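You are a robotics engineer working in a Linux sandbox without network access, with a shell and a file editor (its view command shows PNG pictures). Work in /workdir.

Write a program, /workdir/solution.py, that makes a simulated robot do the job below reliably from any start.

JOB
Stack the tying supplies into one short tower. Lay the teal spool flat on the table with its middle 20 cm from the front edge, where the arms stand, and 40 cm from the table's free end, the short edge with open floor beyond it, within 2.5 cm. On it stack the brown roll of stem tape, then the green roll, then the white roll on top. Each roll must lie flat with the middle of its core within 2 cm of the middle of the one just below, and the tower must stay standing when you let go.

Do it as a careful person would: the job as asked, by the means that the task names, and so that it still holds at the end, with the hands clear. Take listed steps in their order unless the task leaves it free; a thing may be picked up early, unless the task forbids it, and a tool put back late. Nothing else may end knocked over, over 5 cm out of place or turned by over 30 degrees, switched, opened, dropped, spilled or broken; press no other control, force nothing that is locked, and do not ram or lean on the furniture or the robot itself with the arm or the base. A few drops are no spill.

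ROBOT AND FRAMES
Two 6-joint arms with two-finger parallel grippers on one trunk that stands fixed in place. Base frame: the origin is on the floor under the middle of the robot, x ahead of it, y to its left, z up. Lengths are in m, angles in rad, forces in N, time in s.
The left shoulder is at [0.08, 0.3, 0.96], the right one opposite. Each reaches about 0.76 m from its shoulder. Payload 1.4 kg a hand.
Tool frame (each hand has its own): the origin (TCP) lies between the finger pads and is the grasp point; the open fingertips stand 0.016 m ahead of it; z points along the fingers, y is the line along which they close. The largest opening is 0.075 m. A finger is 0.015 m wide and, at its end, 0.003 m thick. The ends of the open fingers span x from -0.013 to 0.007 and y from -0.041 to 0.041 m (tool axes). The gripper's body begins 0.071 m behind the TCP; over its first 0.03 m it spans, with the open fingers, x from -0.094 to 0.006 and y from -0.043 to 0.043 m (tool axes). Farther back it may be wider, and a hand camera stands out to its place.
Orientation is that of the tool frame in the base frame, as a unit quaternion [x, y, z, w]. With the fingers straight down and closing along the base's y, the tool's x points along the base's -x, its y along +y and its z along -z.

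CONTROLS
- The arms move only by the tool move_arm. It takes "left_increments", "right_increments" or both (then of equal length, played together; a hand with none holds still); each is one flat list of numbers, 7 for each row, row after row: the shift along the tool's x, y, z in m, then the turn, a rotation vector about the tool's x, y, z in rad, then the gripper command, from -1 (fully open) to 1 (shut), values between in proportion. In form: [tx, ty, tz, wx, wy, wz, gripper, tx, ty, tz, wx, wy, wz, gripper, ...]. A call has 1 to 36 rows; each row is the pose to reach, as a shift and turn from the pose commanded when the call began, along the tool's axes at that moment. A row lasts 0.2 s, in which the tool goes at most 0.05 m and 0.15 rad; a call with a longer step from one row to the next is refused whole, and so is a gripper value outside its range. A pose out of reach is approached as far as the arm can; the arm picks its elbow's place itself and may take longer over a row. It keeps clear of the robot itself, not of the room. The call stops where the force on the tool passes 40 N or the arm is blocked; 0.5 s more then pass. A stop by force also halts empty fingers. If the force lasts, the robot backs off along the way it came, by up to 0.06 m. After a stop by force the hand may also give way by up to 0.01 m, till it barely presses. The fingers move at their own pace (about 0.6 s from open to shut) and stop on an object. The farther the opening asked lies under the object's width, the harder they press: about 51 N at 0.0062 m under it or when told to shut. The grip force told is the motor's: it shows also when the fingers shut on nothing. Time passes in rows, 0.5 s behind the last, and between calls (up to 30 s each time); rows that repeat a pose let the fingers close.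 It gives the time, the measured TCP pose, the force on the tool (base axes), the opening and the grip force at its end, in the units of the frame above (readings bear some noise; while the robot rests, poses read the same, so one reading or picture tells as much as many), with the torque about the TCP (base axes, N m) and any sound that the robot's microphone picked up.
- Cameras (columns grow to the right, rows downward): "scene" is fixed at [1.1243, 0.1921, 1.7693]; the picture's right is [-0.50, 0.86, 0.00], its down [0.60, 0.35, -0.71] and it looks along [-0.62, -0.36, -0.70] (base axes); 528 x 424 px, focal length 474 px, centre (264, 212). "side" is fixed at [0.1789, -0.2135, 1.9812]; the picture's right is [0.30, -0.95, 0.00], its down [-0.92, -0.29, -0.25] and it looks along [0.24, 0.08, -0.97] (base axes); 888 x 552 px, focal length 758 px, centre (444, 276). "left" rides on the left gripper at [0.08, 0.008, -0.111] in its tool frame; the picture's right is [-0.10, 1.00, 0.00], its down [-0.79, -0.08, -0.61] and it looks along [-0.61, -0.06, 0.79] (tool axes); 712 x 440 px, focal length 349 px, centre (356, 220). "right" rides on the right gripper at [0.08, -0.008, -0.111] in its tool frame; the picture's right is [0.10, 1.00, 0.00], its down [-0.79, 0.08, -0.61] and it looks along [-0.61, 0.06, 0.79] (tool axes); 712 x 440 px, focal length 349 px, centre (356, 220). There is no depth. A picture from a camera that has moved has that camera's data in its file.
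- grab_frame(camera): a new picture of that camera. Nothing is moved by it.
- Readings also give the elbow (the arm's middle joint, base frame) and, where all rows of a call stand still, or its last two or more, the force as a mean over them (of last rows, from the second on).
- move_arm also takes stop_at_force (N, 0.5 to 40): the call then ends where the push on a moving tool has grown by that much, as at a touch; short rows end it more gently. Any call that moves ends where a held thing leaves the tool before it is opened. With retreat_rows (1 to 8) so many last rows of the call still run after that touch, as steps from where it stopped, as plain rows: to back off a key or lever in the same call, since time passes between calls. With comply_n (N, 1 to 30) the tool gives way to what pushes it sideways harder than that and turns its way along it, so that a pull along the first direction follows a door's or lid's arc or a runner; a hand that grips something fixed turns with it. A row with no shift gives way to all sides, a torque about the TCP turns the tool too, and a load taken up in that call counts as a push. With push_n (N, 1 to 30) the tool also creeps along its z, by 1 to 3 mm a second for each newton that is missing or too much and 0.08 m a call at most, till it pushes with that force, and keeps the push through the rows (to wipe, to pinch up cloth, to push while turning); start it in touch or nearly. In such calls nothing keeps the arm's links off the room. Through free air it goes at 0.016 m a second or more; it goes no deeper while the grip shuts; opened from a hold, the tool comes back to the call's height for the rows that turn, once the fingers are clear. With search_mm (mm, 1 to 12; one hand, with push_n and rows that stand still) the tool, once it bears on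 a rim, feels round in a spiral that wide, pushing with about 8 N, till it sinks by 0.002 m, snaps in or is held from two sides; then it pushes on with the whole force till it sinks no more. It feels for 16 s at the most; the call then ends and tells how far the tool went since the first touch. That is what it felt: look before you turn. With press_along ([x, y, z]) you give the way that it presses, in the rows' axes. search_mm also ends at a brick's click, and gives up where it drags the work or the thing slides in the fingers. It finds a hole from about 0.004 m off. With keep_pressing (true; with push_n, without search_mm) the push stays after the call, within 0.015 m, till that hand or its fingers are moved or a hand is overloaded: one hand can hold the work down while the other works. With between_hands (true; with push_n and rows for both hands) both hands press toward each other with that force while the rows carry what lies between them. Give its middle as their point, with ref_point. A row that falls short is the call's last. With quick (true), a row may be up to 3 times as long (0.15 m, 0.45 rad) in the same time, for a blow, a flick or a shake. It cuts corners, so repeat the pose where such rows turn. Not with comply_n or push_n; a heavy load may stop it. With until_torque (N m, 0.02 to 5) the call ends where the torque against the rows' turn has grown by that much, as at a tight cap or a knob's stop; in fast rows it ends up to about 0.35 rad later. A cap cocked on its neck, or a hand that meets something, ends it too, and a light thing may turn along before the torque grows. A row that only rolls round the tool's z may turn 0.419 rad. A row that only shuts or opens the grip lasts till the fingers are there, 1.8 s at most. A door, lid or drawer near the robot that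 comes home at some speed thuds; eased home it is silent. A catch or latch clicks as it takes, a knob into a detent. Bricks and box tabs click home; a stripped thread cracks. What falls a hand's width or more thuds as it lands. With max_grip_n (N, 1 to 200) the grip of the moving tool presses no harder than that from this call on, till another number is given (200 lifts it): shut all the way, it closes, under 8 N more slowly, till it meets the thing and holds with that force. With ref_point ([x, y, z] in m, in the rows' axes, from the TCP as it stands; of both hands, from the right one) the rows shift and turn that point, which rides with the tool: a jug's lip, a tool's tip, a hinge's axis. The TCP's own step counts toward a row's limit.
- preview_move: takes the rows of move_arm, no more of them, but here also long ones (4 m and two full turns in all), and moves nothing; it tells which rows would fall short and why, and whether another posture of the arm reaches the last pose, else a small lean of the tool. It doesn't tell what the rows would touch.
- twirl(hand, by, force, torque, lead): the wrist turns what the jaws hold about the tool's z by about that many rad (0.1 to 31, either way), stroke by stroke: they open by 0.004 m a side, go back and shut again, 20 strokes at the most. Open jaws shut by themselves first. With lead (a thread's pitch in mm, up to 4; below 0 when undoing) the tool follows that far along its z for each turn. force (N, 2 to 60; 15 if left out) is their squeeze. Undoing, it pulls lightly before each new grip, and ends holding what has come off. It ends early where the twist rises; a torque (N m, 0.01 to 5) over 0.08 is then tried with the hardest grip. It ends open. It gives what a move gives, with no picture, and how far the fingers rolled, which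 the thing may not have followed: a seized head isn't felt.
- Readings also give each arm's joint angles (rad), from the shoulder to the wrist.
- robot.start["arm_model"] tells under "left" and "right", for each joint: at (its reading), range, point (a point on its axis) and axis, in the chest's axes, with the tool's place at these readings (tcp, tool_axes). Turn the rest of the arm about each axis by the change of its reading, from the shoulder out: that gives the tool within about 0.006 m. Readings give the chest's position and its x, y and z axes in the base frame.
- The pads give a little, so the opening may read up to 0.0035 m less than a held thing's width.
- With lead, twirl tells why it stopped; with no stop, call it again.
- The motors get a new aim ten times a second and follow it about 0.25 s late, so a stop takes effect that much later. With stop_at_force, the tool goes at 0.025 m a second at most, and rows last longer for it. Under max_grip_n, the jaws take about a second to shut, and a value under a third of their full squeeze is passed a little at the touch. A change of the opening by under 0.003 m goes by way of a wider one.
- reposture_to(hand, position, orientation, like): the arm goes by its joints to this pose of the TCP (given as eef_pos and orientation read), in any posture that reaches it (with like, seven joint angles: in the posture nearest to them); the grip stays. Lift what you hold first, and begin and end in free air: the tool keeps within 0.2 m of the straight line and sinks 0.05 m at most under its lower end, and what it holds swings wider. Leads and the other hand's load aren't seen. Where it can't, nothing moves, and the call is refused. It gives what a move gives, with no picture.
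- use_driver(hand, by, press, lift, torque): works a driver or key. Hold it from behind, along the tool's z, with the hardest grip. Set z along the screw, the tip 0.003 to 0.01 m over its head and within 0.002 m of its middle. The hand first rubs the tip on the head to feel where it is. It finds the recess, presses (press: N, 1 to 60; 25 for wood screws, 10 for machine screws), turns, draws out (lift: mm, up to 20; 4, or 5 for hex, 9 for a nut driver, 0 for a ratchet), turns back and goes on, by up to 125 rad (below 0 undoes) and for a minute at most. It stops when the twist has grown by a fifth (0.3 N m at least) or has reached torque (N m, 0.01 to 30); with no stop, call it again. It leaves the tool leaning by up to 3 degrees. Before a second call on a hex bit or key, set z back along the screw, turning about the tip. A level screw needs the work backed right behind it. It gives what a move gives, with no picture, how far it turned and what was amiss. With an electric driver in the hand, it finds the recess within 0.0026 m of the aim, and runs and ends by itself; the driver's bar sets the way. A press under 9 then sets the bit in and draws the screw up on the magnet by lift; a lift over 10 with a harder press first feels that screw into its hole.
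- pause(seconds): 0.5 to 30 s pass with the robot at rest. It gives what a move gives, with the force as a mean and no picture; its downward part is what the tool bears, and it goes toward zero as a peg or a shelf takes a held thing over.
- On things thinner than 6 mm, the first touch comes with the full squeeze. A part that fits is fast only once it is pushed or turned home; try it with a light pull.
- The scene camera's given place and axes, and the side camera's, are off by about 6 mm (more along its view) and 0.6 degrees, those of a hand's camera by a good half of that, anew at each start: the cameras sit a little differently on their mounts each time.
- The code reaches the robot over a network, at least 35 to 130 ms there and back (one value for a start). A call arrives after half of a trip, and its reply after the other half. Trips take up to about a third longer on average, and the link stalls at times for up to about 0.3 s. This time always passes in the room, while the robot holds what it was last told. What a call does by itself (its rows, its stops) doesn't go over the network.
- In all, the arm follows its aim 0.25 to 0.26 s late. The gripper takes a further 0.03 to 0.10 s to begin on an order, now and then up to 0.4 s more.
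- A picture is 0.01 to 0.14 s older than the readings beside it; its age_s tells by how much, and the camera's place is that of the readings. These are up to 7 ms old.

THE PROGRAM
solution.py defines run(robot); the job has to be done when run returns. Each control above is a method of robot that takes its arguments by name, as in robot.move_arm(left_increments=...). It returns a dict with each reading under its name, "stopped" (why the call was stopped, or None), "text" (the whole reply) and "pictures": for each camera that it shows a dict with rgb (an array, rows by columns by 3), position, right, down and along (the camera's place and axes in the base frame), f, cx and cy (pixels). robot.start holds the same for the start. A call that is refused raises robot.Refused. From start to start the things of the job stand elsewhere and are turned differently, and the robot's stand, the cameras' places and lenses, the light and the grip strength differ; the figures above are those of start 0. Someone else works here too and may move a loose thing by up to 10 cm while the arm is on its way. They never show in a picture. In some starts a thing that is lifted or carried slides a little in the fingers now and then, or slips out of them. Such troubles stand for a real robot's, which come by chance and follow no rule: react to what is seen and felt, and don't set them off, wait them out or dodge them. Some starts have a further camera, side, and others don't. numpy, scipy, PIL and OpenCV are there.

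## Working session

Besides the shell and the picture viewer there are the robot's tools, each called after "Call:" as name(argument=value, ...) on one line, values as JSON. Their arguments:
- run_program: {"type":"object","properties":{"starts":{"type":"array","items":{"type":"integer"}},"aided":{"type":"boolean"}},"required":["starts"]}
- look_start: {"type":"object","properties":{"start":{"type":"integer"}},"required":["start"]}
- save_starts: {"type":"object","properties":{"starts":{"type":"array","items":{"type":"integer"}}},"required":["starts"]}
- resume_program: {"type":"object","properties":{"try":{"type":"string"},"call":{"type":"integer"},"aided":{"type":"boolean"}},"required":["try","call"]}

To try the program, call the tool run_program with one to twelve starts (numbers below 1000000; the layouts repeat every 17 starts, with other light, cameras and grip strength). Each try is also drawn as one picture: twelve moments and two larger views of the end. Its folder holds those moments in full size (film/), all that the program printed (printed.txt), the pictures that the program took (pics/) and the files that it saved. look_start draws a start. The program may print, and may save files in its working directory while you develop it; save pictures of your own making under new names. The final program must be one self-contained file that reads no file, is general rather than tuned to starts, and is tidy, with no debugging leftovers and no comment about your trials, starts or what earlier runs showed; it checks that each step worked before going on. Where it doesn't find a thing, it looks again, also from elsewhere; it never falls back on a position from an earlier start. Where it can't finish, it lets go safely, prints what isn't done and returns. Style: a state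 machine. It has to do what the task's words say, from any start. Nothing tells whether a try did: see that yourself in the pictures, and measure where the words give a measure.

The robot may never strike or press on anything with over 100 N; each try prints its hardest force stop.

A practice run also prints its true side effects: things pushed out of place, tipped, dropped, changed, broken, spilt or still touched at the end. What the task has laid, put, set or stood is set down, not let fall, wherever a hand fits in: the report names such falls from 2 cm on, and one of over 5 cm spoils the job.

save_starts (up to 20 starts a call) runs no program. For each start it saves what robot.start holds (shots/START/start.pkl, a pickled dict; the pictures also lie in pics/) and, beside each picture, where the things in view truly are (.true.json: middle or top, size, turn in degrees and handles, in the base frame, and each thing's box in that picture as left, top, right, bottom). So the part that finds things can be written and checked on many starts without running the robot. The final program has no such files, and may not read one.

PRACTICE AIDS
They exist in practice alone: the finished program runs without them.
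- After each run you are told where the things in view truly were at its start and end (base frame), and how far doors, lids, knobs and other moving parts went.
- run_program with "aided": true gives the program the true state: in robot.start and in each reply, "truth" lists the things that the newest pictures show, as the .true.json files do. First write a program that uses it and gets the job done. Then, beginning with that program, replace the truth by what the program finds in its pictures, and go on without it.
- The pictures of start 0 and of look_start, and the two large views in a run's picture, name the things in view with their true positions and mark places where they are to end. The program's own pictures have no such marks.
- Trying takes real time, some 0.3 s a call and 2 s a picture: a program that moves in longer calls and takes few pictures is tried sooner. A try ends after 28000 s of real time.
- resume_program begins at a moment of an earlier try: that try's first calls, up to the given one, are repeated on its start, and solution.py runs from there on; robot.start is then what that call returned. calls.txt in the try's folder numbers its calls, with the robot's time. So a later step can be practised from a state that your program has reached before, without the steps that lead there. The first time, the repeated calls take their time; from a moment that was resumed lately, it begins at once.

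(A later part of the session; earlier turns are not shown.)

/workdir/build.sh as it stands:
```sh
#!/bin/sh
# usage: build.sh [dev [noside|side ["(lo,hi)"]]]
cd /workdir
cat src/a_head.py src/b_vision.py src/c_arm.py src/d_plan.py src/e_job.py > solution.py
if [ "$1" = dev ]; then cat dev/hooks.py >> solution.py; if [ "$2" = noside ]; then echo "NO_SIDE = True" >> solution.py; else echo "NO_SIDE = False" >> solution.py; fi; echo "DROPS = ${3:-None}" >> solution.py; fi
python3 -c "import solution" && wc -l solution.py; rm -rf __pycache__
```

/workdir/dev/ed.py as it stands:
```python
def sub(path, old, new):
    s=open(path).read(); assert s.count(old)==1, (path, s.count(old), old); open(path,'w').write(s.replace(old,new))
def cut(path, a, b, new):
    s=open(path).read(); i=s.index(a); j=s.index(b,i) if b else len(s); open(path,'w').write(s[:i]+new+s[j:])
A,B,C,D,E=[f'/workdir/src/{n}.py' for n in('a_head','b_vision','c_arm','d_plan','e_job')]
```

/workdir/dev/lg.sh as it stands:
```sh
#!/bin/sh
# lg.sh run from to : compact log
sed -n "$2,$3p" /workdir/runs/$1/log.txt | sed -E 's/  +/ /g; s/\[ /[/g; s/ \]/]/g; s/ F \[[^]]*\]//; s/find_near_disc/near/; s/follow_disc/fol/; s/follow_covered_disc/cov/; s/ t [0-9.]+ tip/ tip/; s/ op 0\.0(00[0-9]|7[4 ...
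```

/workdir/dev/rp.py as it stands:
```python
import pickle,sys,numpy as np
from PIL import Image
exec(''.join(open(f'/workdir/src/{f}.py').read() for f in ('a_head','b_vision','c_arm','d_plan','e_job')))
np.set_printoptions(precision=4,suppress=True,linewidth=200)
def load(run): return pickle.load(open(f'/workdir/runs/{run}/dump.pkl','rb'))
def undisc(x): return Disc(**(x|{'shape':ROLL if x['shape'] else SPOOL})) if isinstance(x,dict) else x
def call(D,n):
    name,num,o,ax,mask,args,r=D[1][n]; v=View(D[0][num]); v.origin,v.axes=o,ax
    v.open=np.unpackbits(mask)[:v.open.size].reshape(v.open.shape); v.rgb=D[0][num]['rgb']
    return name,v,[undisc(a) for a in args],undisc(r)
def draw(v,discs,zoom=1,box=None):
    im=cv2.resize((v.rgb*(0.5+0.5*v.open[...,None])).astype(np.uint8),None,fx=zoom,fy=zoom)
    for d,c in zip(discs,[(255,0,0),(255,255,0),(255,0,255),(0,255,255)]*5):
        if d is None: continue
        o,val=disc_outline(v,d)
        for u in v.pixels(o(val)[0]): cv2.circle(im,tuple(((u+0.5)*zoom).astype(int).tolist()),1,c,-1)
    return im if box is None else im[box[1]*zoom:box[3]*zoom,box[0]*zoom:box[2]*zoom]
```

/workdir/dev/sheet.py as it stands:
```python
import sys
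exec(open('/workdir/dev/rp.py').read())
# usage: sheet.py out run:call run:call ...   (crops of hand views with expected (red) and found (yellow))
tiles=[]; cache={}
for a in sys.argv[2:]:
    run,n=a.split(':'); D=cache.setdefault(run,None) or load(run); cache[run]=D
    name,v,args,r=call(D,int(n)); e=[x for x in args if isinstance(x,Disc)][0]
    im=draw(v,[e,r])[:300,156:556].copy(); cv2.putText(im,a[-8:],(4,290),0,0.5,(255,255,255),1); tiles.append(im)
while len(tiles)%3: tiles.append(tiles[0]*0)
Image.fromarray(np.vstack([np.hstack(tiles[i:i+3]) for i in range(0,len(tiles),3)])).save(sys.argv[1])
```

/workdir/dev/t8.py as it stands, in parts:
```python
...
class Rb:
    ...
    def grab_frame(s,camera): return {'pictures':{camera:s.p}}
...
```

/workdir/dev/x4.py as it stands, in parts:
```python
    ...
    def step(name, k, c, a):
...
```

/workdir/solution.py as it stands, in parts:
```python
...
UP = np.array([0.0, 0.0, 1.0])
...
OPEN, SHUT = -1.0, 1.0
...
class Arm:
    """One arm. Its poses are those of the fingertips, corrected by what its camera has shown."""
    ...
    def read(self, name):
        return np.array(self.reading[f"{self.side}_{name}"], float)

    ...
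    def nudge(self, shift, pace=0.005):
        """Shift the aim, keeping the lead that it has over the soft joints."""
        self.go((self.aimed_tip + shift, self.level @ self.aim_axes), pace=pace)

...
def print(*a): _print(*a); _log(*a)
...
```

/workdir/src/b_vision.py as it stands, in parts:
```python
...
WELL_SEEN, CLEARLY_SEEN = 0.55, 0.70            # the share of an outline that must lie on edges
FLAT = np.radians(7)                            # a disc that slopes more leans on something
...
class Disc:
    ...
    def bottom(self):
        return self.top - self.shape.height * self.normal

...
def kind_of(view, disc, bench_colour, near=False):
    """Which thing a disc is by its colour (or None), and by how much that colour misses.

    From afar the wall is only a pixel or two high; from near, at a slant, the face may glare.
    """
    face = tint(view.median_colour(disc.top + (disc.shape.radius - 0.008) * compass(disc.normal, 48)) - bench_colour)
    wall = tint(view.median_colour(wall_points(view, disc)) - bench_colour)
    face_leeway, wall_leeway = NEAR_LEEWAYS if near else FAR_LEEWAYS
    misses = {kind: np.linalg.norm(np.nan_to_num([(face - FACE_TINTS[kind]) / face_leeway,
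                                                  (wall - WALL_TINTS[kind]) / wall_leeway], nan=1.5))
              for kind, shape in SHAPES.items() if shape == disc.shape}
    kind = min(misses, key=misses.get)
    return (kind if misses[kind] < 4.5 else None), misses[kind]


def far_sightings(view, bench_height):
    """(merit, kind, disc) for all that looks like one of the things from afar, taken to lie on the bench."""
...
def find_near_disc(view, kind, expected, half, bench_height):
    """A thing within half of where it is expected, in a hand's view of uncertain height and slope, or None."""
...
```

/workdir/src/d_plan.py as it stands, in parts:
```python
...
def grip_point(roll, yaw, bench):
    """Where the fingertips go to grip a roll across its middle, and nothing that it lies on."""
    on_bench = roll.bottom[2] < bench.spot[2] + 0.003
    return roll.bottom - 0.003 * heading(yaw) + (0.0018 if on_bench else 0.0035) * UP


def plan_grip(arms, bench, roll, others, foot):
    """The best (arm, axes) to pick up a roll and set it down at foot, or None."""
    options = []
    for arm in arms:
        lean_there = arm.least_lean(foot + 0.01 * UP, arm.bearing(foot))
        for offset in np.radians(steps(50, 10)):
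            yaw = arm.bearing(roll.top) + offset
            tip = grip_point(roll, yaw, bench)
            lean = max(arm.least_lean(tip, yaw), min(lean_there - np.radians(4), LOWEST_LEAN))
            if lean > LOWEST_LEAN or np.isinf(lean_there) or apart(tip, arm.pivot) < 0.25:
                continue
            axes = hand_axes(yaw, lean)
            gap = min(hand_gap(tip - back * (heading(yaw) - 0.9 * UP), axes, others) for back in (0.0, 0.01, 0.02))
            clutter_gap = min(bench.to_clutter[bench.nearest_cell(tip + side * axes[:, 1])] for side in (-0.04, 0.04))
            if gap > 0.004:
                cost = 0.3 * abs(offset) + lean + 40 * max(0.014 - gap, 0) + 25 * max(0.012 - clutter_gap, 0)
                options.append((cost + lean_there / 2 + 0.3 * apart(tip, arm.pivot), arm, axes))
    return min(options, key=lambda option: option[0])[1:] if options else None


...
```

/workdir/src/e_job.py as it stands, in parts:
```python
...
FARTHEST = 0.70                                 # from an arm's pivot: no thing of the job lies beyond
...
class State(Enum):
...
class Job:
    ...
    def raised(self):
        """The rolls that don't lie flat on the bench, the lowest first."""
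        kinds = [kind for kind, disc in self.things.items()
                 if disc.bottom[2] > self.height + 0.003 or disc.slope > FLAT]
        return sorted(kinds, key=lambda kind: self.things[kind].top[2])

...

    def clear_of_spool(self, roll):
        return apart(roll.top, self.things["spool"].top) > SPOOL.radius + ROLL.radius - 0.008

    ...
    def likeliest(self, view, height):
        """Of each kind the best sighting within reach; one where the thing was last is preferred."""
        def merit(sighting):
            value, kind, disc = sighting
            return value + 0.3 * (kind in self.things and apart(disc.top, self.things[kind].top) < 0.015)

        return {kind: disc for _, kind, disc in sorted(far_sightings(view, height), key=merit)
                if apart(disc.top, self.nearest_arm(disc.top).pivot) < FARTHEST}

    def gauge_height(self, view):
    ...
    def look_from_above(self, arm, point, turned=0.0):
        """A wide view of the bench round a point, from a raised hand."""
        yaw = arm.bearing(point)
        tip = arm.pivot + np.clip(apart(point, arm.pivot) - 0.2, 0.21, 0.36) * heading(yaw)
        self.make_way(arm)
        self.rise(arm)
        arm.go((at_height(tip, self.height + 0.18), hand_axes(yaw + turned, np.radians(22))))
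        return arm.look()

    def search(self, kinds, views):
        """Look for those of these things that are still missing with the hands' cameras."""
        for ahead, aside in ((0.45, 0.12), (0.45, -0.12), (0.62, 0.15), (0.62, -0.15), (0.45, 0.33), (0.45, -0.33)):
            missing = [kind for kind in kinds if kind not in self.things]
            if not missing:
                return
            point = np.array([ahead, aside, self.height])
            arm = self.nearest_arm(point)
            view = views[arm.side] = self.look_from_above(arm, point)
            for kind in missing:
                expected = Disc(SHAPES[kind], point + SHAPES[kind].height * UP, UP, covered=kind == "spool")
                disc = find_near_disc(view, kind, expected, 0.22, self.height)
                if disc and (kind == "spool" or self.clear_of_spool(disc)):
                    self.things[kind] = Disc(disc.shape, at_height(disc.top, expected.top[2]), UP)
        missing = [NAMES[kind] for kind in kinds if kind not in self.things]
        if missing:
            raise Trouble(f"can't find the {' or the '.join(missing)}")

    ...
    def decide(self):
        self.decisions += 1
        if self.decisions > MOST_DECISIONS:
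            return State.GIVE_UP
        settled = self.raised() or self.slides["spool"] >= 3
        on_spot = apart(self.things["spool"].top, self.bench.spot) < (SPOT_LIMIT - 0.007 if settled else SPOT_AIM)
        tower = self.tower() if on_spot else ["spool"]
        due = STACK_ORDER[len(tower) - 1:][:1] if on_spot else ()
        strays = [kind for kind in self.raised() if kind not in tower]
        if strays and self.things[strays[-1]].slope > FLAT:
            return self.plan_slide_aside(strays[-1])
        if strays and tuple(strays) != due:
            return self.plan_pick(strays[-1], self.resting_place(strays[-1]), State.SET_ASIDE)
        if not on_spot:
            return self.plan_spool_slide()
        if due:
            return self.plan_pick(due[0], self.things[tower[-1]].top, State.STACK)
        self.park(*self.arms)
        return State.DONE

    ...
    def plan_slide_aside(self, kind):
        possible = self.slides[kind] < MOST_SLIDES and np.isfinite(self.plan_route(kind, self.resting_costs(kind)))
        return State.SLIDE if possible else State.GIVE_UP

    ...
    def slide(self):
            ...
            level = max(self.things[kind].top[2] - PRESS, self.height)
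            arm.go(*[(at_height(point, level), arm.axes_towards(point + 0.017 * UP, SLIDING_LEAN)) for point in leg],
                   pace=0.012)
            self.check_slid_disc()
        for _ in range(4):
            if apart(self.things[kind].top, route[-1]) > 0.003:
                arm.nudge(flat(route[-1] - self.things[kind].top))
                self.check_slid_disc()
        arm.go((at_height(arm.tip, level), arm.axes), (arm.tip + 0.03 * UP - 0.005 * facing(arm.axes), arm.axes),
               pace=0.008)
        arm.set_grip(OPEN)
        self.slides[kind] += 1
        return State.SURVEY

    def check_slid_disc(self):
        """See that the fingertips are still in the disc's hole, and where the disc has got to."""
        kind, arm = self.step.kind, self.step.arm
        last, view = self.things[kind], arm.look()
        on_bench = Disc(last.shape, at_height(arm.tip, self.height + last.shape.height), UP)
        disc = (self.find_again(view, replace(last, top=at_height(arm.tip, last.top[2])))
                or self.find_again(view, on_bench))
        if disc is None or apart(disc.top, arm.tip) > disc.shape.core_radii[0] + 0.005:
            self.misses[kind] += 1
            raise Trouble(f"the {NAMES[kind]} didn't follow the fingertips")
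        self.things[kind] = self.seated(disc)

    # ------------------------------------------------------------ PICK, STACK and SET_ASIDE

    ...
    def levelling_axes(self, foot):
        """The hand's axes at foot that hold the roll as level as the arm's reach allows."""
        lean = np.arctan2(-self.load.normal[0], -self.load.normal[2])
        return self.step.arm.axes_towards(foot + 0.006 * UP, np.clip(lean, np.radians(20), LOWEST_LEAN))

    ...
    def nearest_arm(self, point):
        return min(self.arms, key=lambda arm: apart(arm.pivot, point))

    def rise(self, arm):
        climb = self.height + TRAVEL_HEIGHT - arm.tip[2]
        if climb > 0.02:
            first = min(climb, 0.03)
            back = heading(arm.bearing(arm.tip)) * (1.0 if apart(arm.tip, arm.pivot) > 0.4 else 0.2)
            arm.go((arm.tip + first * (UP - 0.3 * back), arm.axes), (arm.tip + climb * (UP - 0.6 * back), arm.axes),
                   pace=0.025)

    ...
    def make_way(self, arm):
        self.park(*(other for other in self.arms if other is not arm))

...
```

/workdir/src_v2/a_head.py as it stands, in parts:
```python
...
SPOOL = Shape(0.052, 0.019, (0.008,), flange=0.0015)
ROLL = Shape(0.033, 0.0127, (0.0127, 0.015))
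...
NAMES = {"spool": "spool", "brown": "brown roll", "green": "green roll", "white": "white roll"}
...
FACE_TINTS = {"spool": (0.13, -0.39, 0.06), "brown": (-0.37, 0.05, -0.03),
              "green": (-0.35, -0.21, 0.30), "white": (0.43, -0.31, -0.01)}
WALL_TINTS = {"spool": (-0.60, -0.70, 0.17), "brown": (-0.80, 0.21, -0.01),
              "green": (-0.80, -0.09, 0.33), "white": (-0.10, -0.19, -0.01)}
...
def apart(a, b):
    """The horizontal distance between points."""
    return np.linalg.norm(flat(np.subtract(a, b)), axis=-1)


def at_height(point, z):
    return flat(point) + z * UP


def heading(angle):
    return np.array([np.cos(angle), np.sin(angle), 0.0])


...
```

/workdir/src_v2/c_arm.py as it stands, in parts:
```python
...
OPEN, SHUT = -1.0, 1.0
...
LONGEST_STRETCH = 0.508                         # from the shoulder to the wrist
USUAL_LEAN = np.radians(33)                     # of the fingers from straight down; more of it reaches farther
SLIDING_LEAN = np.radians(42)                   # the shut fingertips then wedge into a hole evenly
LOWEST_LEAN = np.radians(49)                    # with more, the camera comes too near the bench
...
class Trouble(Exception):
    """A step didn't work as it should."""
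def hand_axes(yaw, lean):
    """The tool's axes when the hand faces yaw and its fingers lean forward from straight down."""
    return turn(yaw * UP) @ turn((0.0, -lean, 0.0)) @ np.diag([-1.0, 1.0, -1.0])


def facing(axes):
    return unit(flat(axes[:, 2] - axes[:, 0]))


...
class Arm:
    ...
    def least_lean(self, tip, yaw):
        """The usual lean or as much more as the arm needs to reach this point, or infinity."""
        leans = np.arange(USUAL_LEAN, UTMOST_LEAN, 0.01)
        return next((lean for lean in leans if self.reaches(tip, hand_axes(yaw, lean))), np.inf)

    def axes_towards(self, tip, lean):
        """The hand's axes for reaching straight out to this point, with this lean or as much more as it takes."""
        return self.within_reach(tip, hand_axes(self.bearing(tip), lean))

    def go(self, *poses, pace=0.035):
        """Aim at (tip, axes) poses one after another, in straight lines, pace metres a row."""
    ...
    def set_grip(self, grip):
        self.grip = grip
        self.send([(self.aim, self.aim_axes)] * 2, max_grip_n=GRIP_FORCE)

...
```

```bash
cd /workdir && dev/lg.sh 018_start224 55 150 200 | grep -v "^ [lr] [0-9][0-9]" | sed -E "s/'white': \(\[[^)]*\),? ?//; s/'green': \(\[[^)]*\),? ?//; s/spot .*//" | grep "things\|\*\|op 0.06\|== pick\|yaw" | cut -c1-130; grep -h "op 0.06" runs/01[4-8]_*/log.txt | sed -E 's/.*op (0.06[0-9]*).*/\1/' | sort | uniq -c | tr '\n' ';'; python3 dev/sheet.py dev/o_slip.png 018_start224:15 018_start224:18 018_start224:22
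```

```text
 things {'brown': ([0.4279, -0.0136, 0.9127], 0.0), 'spool': ([0.5543, 0.0023, 0.919], 0.0)} 
 grip yaw off 0 lean 33
== pick ('brown', 'left') t 65.0
 * 13 near pic 19 brown d [-2.1 -2.8 -0.9] slope 1.2 q 0.99
 * 14 fol pic 20 d [-1. -1. 0.2] slope 0.4 q 0.96
 * 15 fol pic 21 d [-0.4 -0.3 0.6] slope 0.1 q 0.93
 l 2 tip [0.4289 -0.0143 0.9019] lag [2. -0.1 7.7] op 0.0647
 things {'spool': ([0.5543, 0.0023, 0.919], 0.0), 'brown': ([0.4266, -0.0112, 0.9127], 0.0)} 
 grip yaw off 0 lean 33
== pick ('brown', 'left') t 87.8
 * 16 near pic 24 brown d [1.2 1.2 -1.] slope 0.3 q 0.99
 * 17 fol pic 25 d [-0.8 -0.5 0.6] slope 0.3 q 0.99
 * 18 fol pic 26 d [-0.6 -0.4 -0.] slope 0.2 q 0.91
 l 2 tip [0.428 -0.0129 0.9018] lag [2.8 -1.7 9.1] op 0.0645
 things {'spool': ([0.5543, 0.0023, 0.919], 0.0), 'brown': ([0.4259, -0.0098, 0.9127], 0.0)} 
 grip yaw off 0 lean 33
== pick ('brown', 'right') t 110.7
 * 19 near pic 29 brown d [2.6 6.3 3.4] slope 1.8 q 0.95
 * 20 fol pic 30 d [-0.1 -0.1 0.5] slope 0.1 q 0.90
 * 21 fol pic 31 d [1.1 -0.6 0.1] slope 0.2 q 0.91
 r 2 tip [0.4253 -0.0097 0.9009] lag [-1.9 0.8 4.6] op 0.0646
 r 3 tip [0.4209 -0.0122 0.9178] lag [-4.4 -2.5 -15.] op 0.0646
 r 3 tip [0.425 -0.0101 0.9328] lag [-3.3 -2.2 -10.6] op 0.0646
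 r 1 tip [0.4407 -0.0104 0.9327] lag [-5.1 -0. -0.6] op 0.0646
 * 22 fol pic 32 d [0.1 0. -0.3] slope 0.6 q 0.95
 r 1 tip [0.4415 -0.0112 0.9323] lag [-4.2 -1. -1.5] op 0.0646
 r 1 tip [0.4438 -0.0098 0.933] lag [-4.9 -0.2 -1.9] op 0.0646
 r 3 tip [0.4853 -0.01 0.9331] lag [-5. 1.4 -1.4] op 0.0646
 * 23 near pic 35 spool d [0.7 2.7 0.3] slope 0.2 q 0.61
 * 24 near pic 36 spool d [-59.8 -28.3 2.8] slope 3.6 q 0.65
 * 25 near pic 37 spool d [-38.8 8.4 -19.5] slope 4.2 q 0.70
 things {'spool': ([0.5544, 0.0023, 0.919], 0.0), 'brown': ([0.5252, -0.0123, 0.9444], 23.0)} 
     13 0.0641;     13 0.0642;     82 0.0643;     95 0.0644;    171 0.0645;    249 0.0646;    136 0.0647;    217 0.0648;    203 0.0649;    139 0.065;    141 0.0651;     67 0.0652;     12 0.0653;     33 0.0654;      1 0.0659;      1 0.066;
```

View /workdir/dev/o_slip.png

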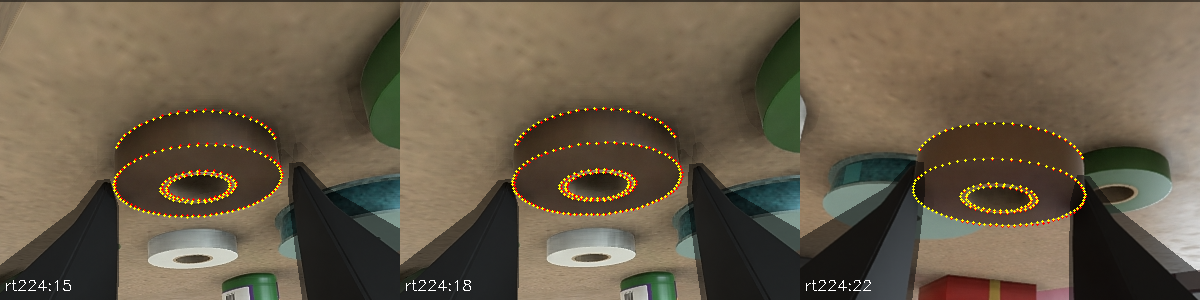

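```bash
cd /workdir && grep -n "" runs/018_start224/calls.txt | sed -n '68,80p' | cut -c1-150; cat > dev/x5.py <<'EOF'


def run(robot):
    arm = Arm(robot, "left")
    arm.grip = SHUT
    print("op", arm.opening, arm.read("gripper_force"), arm.read("eef_pos"), arm.read("contact_force"))
    robot.grab_frame(camera="left")
    try:
        for k in range(3):
            arm.nudge(0.012 * UP, pace=0.013)
            print("op", arm.opening, arm.read("gripper_force"), arm.read("eef_pos"), arm.read("contact_force"))
            robot.grab_frame(camera="left")
    except Trouble as t:
        print(t)
EOF
./build.sh && cat dev/x5.py >> solution.py
```

```text
68:68 88.5 s grab_frame
69:69 92.3 s move_arm
70:70 93.3 s move_arm
71:71 93.3 s grab_frame
72:72 95.4 s move_arm
73:73 96.4 s move_arm
74:74 96.5 s grab_frame
75:75 97.9 s move_arm
76:76 98.9 s move_arm
77:77 99.0 s grab_frame
78:78 100.2 s move_arm
79:79 101.2 s move_arm
80:80 102.8 s move_arm
1454 solution.py
```

Call:
resume_program(try="runs/018_start224", call=80, aided=true)

```text
start 224: the program ran to its end; ended at 105 s after 6 calls; force stops 0; side effects: none; picture: runs/019_start224/film.png
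truly, at the start (base frame, m): trim spool middle [0.47, 0.207, 0.91], turned -90.0 degrees; bouquet table top [0.63, -0.05, 0.9], turned -90.0 degrees; stem tape middle [0.437, -0.01, 0.906], turned 72.0 degrees; stem tape middle [0.458, 0.085, 0.906], turned 174.0 degrees; stem tape middle [0.52, -0.103, 0.906], turned -90.0 degrees; aspidistra leaf middle [0.487, -0.308, 0.909], turned -85.0 degrees; leaf shine spray middle [0.69, -0.193, 1.012], turned 110.0 degrees; leaf shine spray trigger middle [0.7, -0.222, 1.08], turned to -0.0 degrees (shut 0.0, open 20.0)
truly, at the end (base frame, m): trim spool middle [0.562, 0.005, 0.91], turned -111.0 degrees; bouquet table top [0.63, -0.05, 0.9], turned -90.0 degrees; stem tape middle [0.436, -0.006, 0.906], turned 75.0 degrees; stem tape middle [0.458, 0.085, 0.906], turned 174.0 degrees; stem tape middle [0.52, -0.103, 0.906], turned -90.0 degrees; aspidistra leaf middle [0.487, -0.308, 0.909], turned -85.0 degrees; leaf shine spray middle [0.69, -0.193, 1.012], turned 110.0 degrees; leaf shine spray trigger middle [0.7, -0.222, 1.08], turned to -0.0 degrees (shut 0.0, open 20.0); new ribbon spool middle [0.81, -0.103, 0.92], turned -90.0 degrees; tape dispenser middle [0.85, 0.05, 0.936], turned -75.0 degrees
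truly, parts that move: leaf shine spray trigger turns from 0 (shut) to 20 (open) degrees: -0 at the start, -0 to -0 on the way, -0 at the end
op 0.0644 21.8 [ 0.4336 -0.0111  0.9207] [-1.3 -0.1  0.8]
op 0.0644 21.3 [ 0.4304 -0.0084  0.9239] [-4.6  4.  -1.9]
op 0.0567 0.2 [ 0.4312 -0.01    0.9345] [-6.   5.9 -2.2]
the left arm fell short: stopped in row 1 (left hand): the held thing left the tool; the commanded pose is now the measured one
```

```bash
cd /workdir && ls runs/019_start224/pics | tail -8; python3 - <<'EOF'
from PIL import Image
import glob
fs=sorted(glob.glob('/workdir/runs/019_start224/pics/*left.png'))[-3:]
print(fs)
ims=[Image.open(f).crop((206,70,506,270)).resize((450,300),Image.LANCZOS) for f in fs]
o=Image.new('RGB',(450*len(ims),300))
for i,m in enumerate(ims): o.paste(m,(450*i,0))
o.save('/workdir/dev/o_slip2.png')
EOF
```

```text
098_left.json
098_left.png
100_left.json
100_left.png
103_left.json
103_left.png
['/workdir/runs/019_start224/pics/098_left.png', '/workdir/runs/019_start224/pics/100_left.png', '/workdir/runs/019_start224/pics/103_left.png']
```

View /workdir/dev/o_slip2.png

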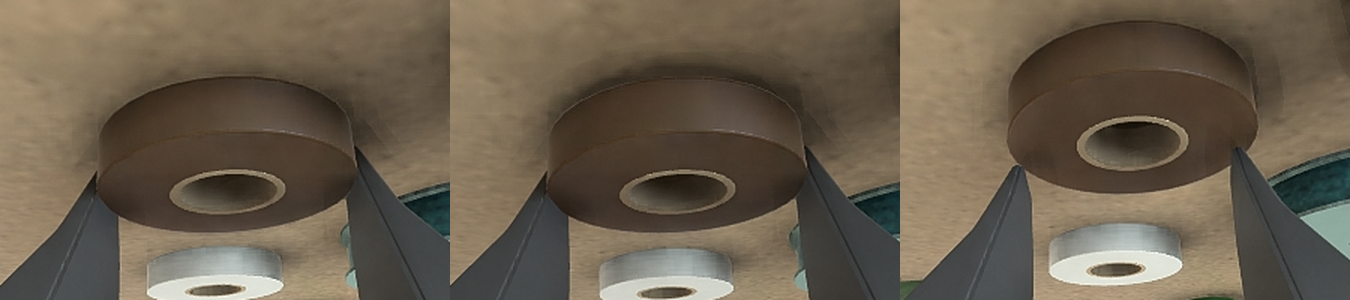

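```bash
cd /workdir && python3 dev/sheet.py dev/o_sp.png 018_start224:23 018_start224:24 018_start224:25 018_start224:121 018_start227:95 018_start227:98; grep -h "find_near_disc pic [0-9]* spool d" runs/018_*/log.txt | sed -E 's/.*d \[ *([^]]*)\] slope ([0-9.]+) q (.*)/\1 \2 \3/' | awk '{d=sqrt($1*$1+$2*$2+$3*$3); if ($5<0.75 || d>20) printf "%.0f/%s/%s  ", d,$4,$5}'
```

```text
19/2.4/0.70  13/1.8/0.60  1/0.1/0.74  37/2.0/0.90  3/0.2/0.61  66/3.6/0.65  44/4.2/0.70  4/1.1/0.59  66/4.5/0.61  43/3.9/0.70  9/2.4/0.72  27/3.8/0.58  6/0.4/0.67  16/3.9/0.62  17/1.0/0.71  4/2.3/0.63  21/3.9/0.96  3/1.0/0.63  6/0.4/0.60  34/9.0/0.58  6/1.0/0.74  2/0.8/0.58  16/1.4/0.72  8/2.3/0.55  7/2.2/0.65  4/2.0/0.72  4/1.8/0.59  3/0.7/0.65  3/0.2/0.68  
```

View /workdir/dev/o_sp.png

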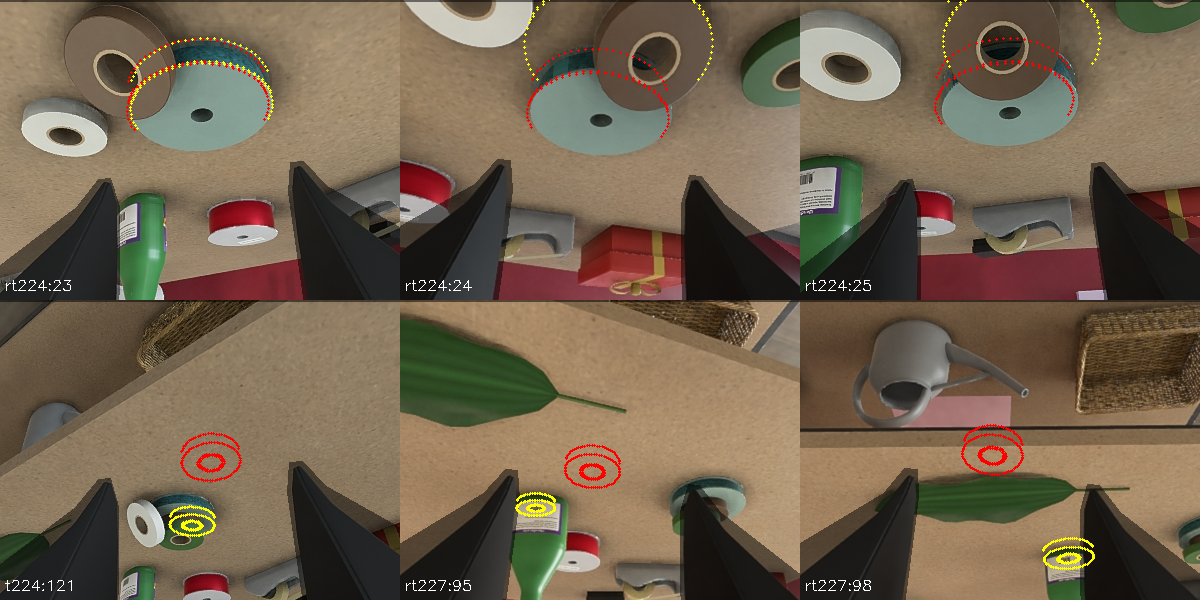

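```bash
cd /workdir && python3 - <<'EOF'
exec(open('/workdir/dev/ed.py').read())
# the spool must show its wall
sub(B, '''    misses = {kind: np.linalg.norm(np.nan_to_num([(face - FACE_TINTS[kind]) / face_leeway,
                                                  (wall - WALL_TINTS[kind]) / wall_leeway], nan=1.5))
''', '''    if_hidden = 1.5 if disc.shape == ROLL else 3.0
    misses = {kind: np.linalg.norm(np.nan_to_num([(face - FACE_TINTS[kind]) / face_leeway,
                                                  (wall - WALL_TINTS[kind]) / wall_leeway], nan=if_hidden))
''')
# search
sub(E, '''                if disc and (kind == "spool" or self.clear_of_spool(disc)):
''', '''                if (disc and disc.quality > CLEARLY_SEEN and self.in_reach(disc)
                        and (kind == "spool" or self.clear_of_spool(disc))):
''')
sub(E, '''        return {kind: disc for _, kind, disc in sorted(far_sightings(view, height), key=merit)
                if apart(disc.top, self.nearest_arm(disc.top).pivot) < FARTHEST}
''', '''        return {kind: disc for _, kind, disc in sorted(far_sightings(view, height), key=merit) if self.in_reach(disc)}
''')
sub(E, '''    def clear_of_spool(self, roll):
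''', '''    def in_reach(self, disc):
        return apart(disc.top, self.nearest_arm(disc.top).pivot) < FARTHEST

    def clear_of_spool(self, roll):
''')
sub(E, '''        tip = arm.pivot + np.clip(apart(point, arm.pivot) - 0.2, 0.21, 0.36) * heading(yaw)
        self.make_way(arm)
        self.rise(arm)
        arm.go((at_height(tip, self.height + 0.18), hand_axes(yaw + turned, np.radians(22))))
''', '''        stretch = np.clip(apart(point, arm.pivot) - 0.2, 0.21, 0.36)
        axes = hand_axes(yaw + turned, np.radians(np.interp(stretch, (0.25, 0.36), (22, 30))))
        self.make_way(arm)
        self.rise(arm)
        arm.go((at_height(arm.pivot + stretch * heading(yaw), self.height + 0.18), axes))
''')
sub(E, "np.clip(lean, np.radians(20), LOWEST_LEAN)", "np.clip(lean, LEAST_LEAN, LOWEST_LEAN)")
sub(C, "USUAL_LEAN = np.radians(33)                     # of the fingers from straight down; more of it reaches farther\n",
 "LEAST_LEAN = np.radians(25)                     # of the fingers from straight down; more of it reaches farther\nUSUAL_LEAN = np.radians(33)\n")
# gripping a leaning roll
sub(E, '''        if strays and self.things[strays[-1]].slope > FLAT:
            return self.plan_slide_aside(strays[-1])
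        if strays and tuple(strays) != due:
''', '''        if strays and (tuple(strays) != due or self.things[strays[-1]].slope > FLAT):
''')
sub(D, '''    on_bench = roll.bottom[2] < bench.spot[2] + 0.003
    return roll.bottom - 0.003 * heading(yaw) + (0.0018 if on_bench else 0.0035) * UP
''', '''    on_bench = roll.bottom[2] < bench.spot[2] + 0.003
    lift = -0.002 if roll.slope > 2 * FLAT else 0.0018 if on_bench else 0.0035
    return roll.bottom - 0.003 * heading(yaw) + lift * UP
''')
sub(D, '''            lean = max(arm.least_lean(tip, yaw), min(lean_there - np.radians(4), LOWEST_LEAN))
            if lean > LOWEST_LEAN or np.isinf(lean_there) or apart(tip, arm.pivot) < 0.25:
                continue
            axes = hand_axes(yaw, lean)
''', '''            level_lean = lean_there - np.radians(4) - np.arcsin(roll.normal @ heading(yaw))
            lean = max(arm.least_lean(tip, yaw), min(level_lean, LOWEST_LEAN))
            askew = abs(roll.normal @ heading(yaw + np.pi / 2))
            if lean > LOWEST_LEAN or np.isinf(lean_there) or apart(tip, arm.pivot) < 0.25 or askew > FLAT:
                continue
            axes = hand_axes(yaw, lean)
''')
sub(E, '''        return sorted(kinds, key=lambda kind: self.things[kind].top[2])''', '''        return sorted(kinds, key=lambda kind: (self.things[kind].slope > FLAT, self.things[kind].top[2]))''')
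sub(E, '''"""The rolls that don't lie flat on the bench, the lowest first."""''', '''"""The rolls that don't lie flat on the bench: from the lowest up, and last those that lean."""''')
# stuck on the fingertips
sub(E, '''        arm.go((at_height(arm.tip, level), arm.axes), (arm.tip + 0.03 * UP - 0.005 * facing(arm.axes), arm.axes),
               pace=0.008)
        arm.set_grip(OPEN)
        self.slides[kind] += 1
        return State.SURVEY
''', '''        self.slides[kind] += 1
        self.withdraw(at_height(arm.tip, level))
        return State.SURVEY

    def withdraw(self, hole):
        """Draw the fingertips out of a hole. Where the disc stays on them, set it down and draw out more steeply."""
        arm = self.step.arm
        for axes in (arm.axes, *2 * [arm.axes_towards(hole + 0.02 * UP, LEAST_LEAN)]):
            arm.go((hole, axes), (hole + 0.045 * UP - 0.005 * facing(axes), axes), pace=0.008)
            arm.set_grip(OPEN)
            if arm.opening > 2 * ROLL.radius:
                return
            arm.set_grip(SHUT)
            hole = at_height(hole, self.height + 0.003)
        raise Trouble(f"the {NAMES[self.step.kind]} stays on the fingertips")
''')
EOF
cat > dev/t22.py <<'EOF'
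exec(open('/workdir/dev/rp.py').read())
import glob,os
from multiprocessing import Pool
def one(p):
    run=os.path.basename(p); D=load(run); out=[]
    for n,c in enumerate(D[1]):
        if c[0]=='find_near_disc' and c[5][0]=='spool' and c[6]:
            name,v,args,r=call(D,n); f=find_near_disc(v,*args)
            out.append((run,n,None if f is None else round(1e3*np.linalg.norm(f.top-r.top),1), round(1e3*np.linalg.norm(r.top-args[1].top)), round(r.quality,2)))
    return out
ps=[p for p in sorted(glob.glob('/workdir/runs/01[4568]_*'))]
with Pool(6) as P: R=sum(P.map(one,ps),[])
print(len(R),[r for r in R if r[2] is None or r[2]>1])
EOF
nproc; OMP_NUM_THREADS=1 python3 dev/t22.py
```

```text
2
291 [('015_start5', 16, None, 5, np.float64(0.94)), ('016_start220', 19, None, 3, np.float64(0.89)), ('018_start224', 24, np.float64(63.3), 66, np.float64(0.65)), ('018_start224', 25, None, 44, np.float64(0.7)), ('018_start224', 28, None, 66, np.float64(0.61)), ('018_start224', 29, None, 43, np.float64(0.7))]
```

```bash
cd /workdir && python3 dev/sheet.py dev/o_sp.png 015_start5:16 016_start220:19 015_start15:16
```

```text
(no output)
```

View /workdir/dev/o_sp.png

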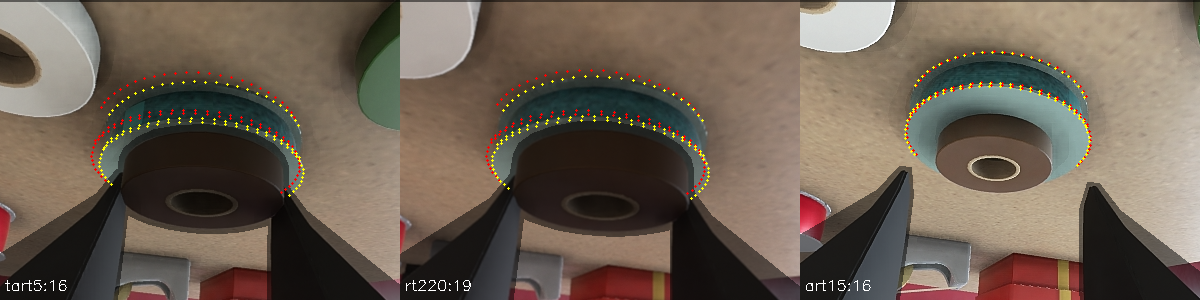

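```bash
cd /workdir && python3 - <<'EOF'
exec(open('/workdir/dev/ed.py').read())
sub(B, '''    if_hidden = 1.5 if disc.shape == ROLL else 3.0
''', '''    if disc.shape == SPOOL and np.isnan(wall).any():
        return None, np.inf
''')
sub(B, "nan=if_hidden", "nan=1.5")
EOF
cat > dev/t23.py <<'EOF'
exec(open('/workdir/dev/rp.py').read())
for run,n in (('015_start5',16),('016_start220',19),('018_start224',24),('018_start224',25)):
    name,v,args,r=call(load(run),n); f=find_near_disc(v,*args); print(run,n,f and ((f.top-args[1].top).round(4),f.quality))
EOF
python3 dev/t23.py; ./build.sh dev side "(0.025,0.07)"
```

```text
015_start5 16 (array([0.0019, 0.0044, 0.0011]), np.float64(0.9444444444444444))
016_start220 19 (array([0.0004, 0.0028, 0.0017]), np.float64(0.8876404494382022))
018_start224 24 (array([-0.0035,  0.0005, -0.0011]), np.float64(0.6020408163265306))
018_start224 25 None
1564 solution.py
```

Call:
run_program(starts=[224,227,240,242,243,247], aided=true)

```text
start 224: the program ran to its end; ended at 426 s after 341 calls; force stops 0; side effects: none; picture: runs/020_start224/film.png
truly, at the start (base frame, m): trim spool middle [0.47, 0.207, 0.91], turned -90.0 degrees; bouquet table top [0.63, -0.05, 0.9], turned -90.0 degrees; stem tape middle [0.437, -0.01, 0.906], turned 72.0 degrees; stem tape middle [0.458, 0.085, 0.906], turned 174.0 degrees; stem tape middle [0.52, -0.103, 0.906], turned -90.0 degrees; aspidistra leaf middle [0.487, -0.308, 0.909], turned -85.0 degrees; leaf shine spray middle [0.69, -0.193, 1.012], turned 110.0 degrees; leaf shine spray trigger middle [0.7, -0.222, 1.08], turned to -0.0 degrees (shut 0.0, open 20.0)
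truly, at the end (base frame, m): trim spool middle [0.564, 0.003, 0.91], turned -108.0 degrees; bouquet table top [0.63, -0.05, 0.9], turned -90.0 degrees; stem tape middle [0.565, 0.003, 0.926], turned 63.0 degrees; stem tape middle [0.568, 0.001, 0.939], turned 175.0 degrees; stem tape middle [0.568, 0.003, 0.952], turned -92.0 degrees; aspidistra leaf middle [0.487, -0.308, 0.909], turned -85.0 degrees
truly, parts that move: leaf shine spray trigger turns from 0 (shut) to 20 (open) degrees: -0 at the start, -0 to -0 on the way, -0 at the end
INJECT brown at 57 mm
Setback in STACK: injected drop
Setback in SET_ASIDE: the right arm fell short: stopped in row 3 (right hand): the held thing left the tool; the commanded pose is now the measured one
INJECT green at 29 mm
Setback in STACK: injected drop
INJECT white at 37 mm
Setback in STACK: injected drop
Done: the tower stands on its spot.

start 227: the program ran to its end; ended at 401 s after 351 calls; force stops 0; side effects: none; picture: runs/020_start227/film.png
truly, at the start (base frame, m): trim spool middle [0.506, 0.213, 0.91], turned -4.0 degrees; bouquet table top [0.73, 0.0, 0.9], turned -90.0 degrees; stem tape middle [0.501, -0.008, 0.906], turned -158.0 degrees; stem tape middle [0.545, 0.088, 0.906], turned 82.0 degrees; stem tape middle [0.589, -0.09, 0.906], turned -90.0 degrees; aspidistra leaf middle [0.556, -0.295, 0.909], turned -85.0 degrees; leaf shine spray middle [0.759, -0.18, 1.012], turned 110.0 degrees; leaf shine spray trigger middle [0.769, -0.209, 1.08], turned to -0.0 degrees (shut 0.0, open 20.0)
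truly, at the end (base frame, m): trim spool middle [0.662, 0.046, 0.91], turned -14.0 degrees; bouquet table top [0.73, 0.0, 0.9], turned -90.0 degrees; stem tape middle [0.666, 0.042, 0.926], turned -168.0 degrees; stem tape middle [0.666, 0.045, 0.939], turned 80.0 degrees; stem tape middle [0.669, 0.041, 0.952], turned -84.0 degrees; aspidistra leaf middle [0.556, -0.295, 0.909], turned -85.0 degrees
truly, parts that move: leaf shine spray trigger turns from 0 (shut) to 20 (open) degrees: -0 at the start, -0 to -0 on the way, -0 at the end
INJECT brown at 64 mm
Setback in STACK: injected drop
INJECT green at 52 mm
Setback in STACK: injected drop
Setback in STACK: the left arm fell short: stopped in row 1 (left hand): the held thing left the tool; the commanded pose is now the measured one
INJECT white at 26 mm
Setback in STACK: injected drop
Done: the tower stands on its spot.

start 240: the program ran to its end; ended at 574 s after 400 calls; force stops 0; side effects: none; picture: runs/020_start240/film.png
truly, at the start (base frame, m): trim spool middle [0.55, 0.134, 0.91], turned 100.0 degrees; bouquet table top [0.63, 0.0, 0.9], turned -90.0 degrees; stem tape middle [0.422, -0.068, 0.906], turned -24.0 degrees; stem tape middle [0.43, 0.034, 0.906], turned -145.0 degrees; stem tape middle [0.618, -0.075, 0.906], turned -109.0 degrees; aspidistra leaf middle [0.487, -0.344, 0.909], turned -85.0 degrees; leaf shine spray middle [0.69, -0.229, 1.012], turned 110.0 degrees; leaf shine spray trigger middle [0.7, -0.258, 1.08], turned to -0.0 degrees (shut 0.0, open 20.0)
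truly, at the end (base frame, m): trim spool middle [0.553, 0.054, 0.91], turned 96.0 degrees; bouquet table top [0.63, 0.0, 0.9], turned -90.0 degrees; stem tape middle [0.554, 0.053, 0.926], turned -8.0 degrees; stem tape middle [0.554, 0.049, 0.939], turned -158.0 degrees; stem tape middle [0.555, 0.048, 0.952], turned -122.0 degrees; aspidistra leaf middle [0.487, -0.344, 0.909], turned -85.0 degrees
truly, parts that move: leaf shine spray trigger turns from 0 (shut) to 20 (open) degrees: -0 at the start, -0 to -0 on the way, -0 at the end
INJECT brown at 36 mm
Setback in STACK: injected drop
INJECT green at 55 mm
Setback in STACK: injected drop
INJECT white at 55 mm
Setback in STACK: injected drop
Setback in PICK: the white roll isn't where it was
Setback in SURVEY: can't find the white roll
Done: the tower stands on its spot.

start 242: the program ran to its end; ended at 439 s after 362 calls; force stops 0; side effects: none; picture: runs/020_start242/film.png
truly, at the start (base frame, m): trim spool middle [0.449, 0.249, 0.91], turned 89.0 degrees; bouquet table top [0.63, 0.0, 0.9], turned -90.0 degrees; stem tape middle [0.428, 0.01, 0.906], turned 115.0 degrees; stem tape middle [0.417, 0.118, 0.906], turned 47.0 degrees; stem tape middle [0.52, -0.047, 0.906], turned -90.0 degrees; aspidistra leaf middle [0.487, -0.252, 0.909], turned -85.0 degrees; leaf shine spray middle [0.69, -0.137, 1.012], turned 110.0 degrees
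truly, at the end (base frame, m): trim spool middle [0.564, 0.055, 0.91], turned 70.0 degrees; bouquet table top [0.63, 0.0, 0.9], turned -90.0 degrees; stem tape middle [0.564, 0.052, 0.926], turned 95.0 degrees; stem tape middle [0.568, 0.052, 0.939], turned 40.0 degrees; stem tape middle [0.566, 0.051, 0.952], turned -76.0 degrees; aspidistra leaf middle [0.487, -0.252, 0.909], turned -85.0 degrees
truly, parts that move: leaf shine spray trigger turns from 0 (shut) to 20 (open) degrees: -0 at the start, -0 to -0 on the way, -0 at the end
Setback in STACK: the left arm fell short: stopped in row 3 (left hand): the held thing left the tool; the commanded pose is now the measured one
INJECT green at 47 mm
Setback in STACK: injected drop
INJECT white at 61 mm
Setback in STACK: injected drop
Setback in SET_ASIDE: the right hand is held up
Done: the tower stands on its spot.

start 243: the program ran to its end; ended at 501 s after 389 calls; force stops 0; side effects: none; picture: runs/020_start243/film.png
truly, at the start (base frame, m): trim spool middle [0.462, 0.096, 0.91], turned -89.0 degrees; bouquet table top [0.63, -0.1, 0.9], turned -90.0 degrees; stem tape middle [0.396, -0.12, 0.906], turned -90.0 degrees; stem tape middle [0.451, -0.017, 0.906], turned 171.0 degrees; stem tape middle [0.529, -0.153, 0.906], turned -3.0 degrees; aspidistra leaf middle [0.443, -0.395, 0.909], turned -85.0 degrees; leaf shine spray middle [0.646, -0.28, 1.012], turned 110.0 degrees
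truly, at the end (base frame, m): trim spool middle [0.559, -0.054, 0.91], turned -95.0 degrees; bouquet table top [0.63, -0.1, 0.9], turned -90.0 degrees; stem tape middle [0.56, -0.053, 0.926], turned -79.0 degrees; stem tape middle [0.564, -0.051, 0.939], turned -174.0 degrees; stem tape middle [0.56, -0.047, 0.952], turned -4.0 degrees; aspidistra leaf middle [0.443, -0.395, 0.909], turned -85.0 degrees; leaf shine spray trigger middle [0.656, -0.309, 1.08], turned to -0.0 degrees (shut 0.0, open 20.0); leaf shine spray middle [0.646, -0.28, 1.012], turned 110.0 degrees
truly, parts that move: leaf shine spray trigger turns from 0 (shut) to 20 (open) degrees: -0 at the start, -0 to -0 on the way, -0 at the end
INJECT brown at 37 mm
Setback in STACK: injected drop
Setback in SLIDE: the brown roll didn't follow the fingertips
INJECT green at 47 mm
Setback in STACK: injected drop
INJECT white at 29 mm
Setback in STACK: injected drop
Done: the tower stands on its spot.

start 247: the program ran to its end; ended at 519 s after 406 calls; force stops 0; side effects: none; picture: runs/020_start247/film.png
truly, at the start (base frame, m): trim spool middle [0.432, 0.09, 0.91], turned -178.0 degrees; bouquet table top [0.63, -0.1, 0.9], turned -90.0 degrees; stem tape middle [0.408, -0.144, 0.906], turned -4.0 degrees; stem tape middle [0.421, -0.045, 0.906], turned -117.0 degrees; stem tape middle [0.495, -0.152, 0.906], turned -82.0 degrees; aspidistra leaf middle [0.457, -0.395, 0.909], turned -85.0 degrees; leaf shine spray middle [0.661, -0.28, 1.012], turned 110.0 degrees; leaf shine spray trigger middle [0.671, -0.309, 1.08], turned to -0.0 degrees (shut 0.0, open 20.0)
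truly, at the end (base frame, m): trim spool middle [0.558, -0.044, 0.91], turned 168.0 degrees; bouquet table top [0.63, -0.1, 0.9], turned -90.0 degrees; stem tape middle [0.558, -0.045, 0.926], turned -11.0 degrees; stem tape middle [0.559, -0.044, 0.939], turned -104.0 degrees; stem tape middle [0.562, -0.043, 0.952], turned -86.0 degrees; aspidistra leaf middle [0.457, -0.395, 0.909], turned -85.0 degrees; leaf shine spray trigger middle [0.671, -0.309, 1.08], turned to -0.0 degrees (shut 0.0, open 20.0); leaf shine spray middle [0.661, -0.28, 1.012], turned 110.0 degrees
truly, parts that move: leaf shine spray trigger turns from 0 (shut) to 20 (open) degrees: -0 at the start, -0 to -0 on the way, -0 at the end
INJECT brown at 67 mm
Setback in STACK: injected drop
Setback in STACK: the spool isn't where it was
INJECT green at 42 mm
Setback in STACK: injected drop
INJECT white at 51 mm
Setback in STACK: injected drop
Done: the tower stands on its spot.
```

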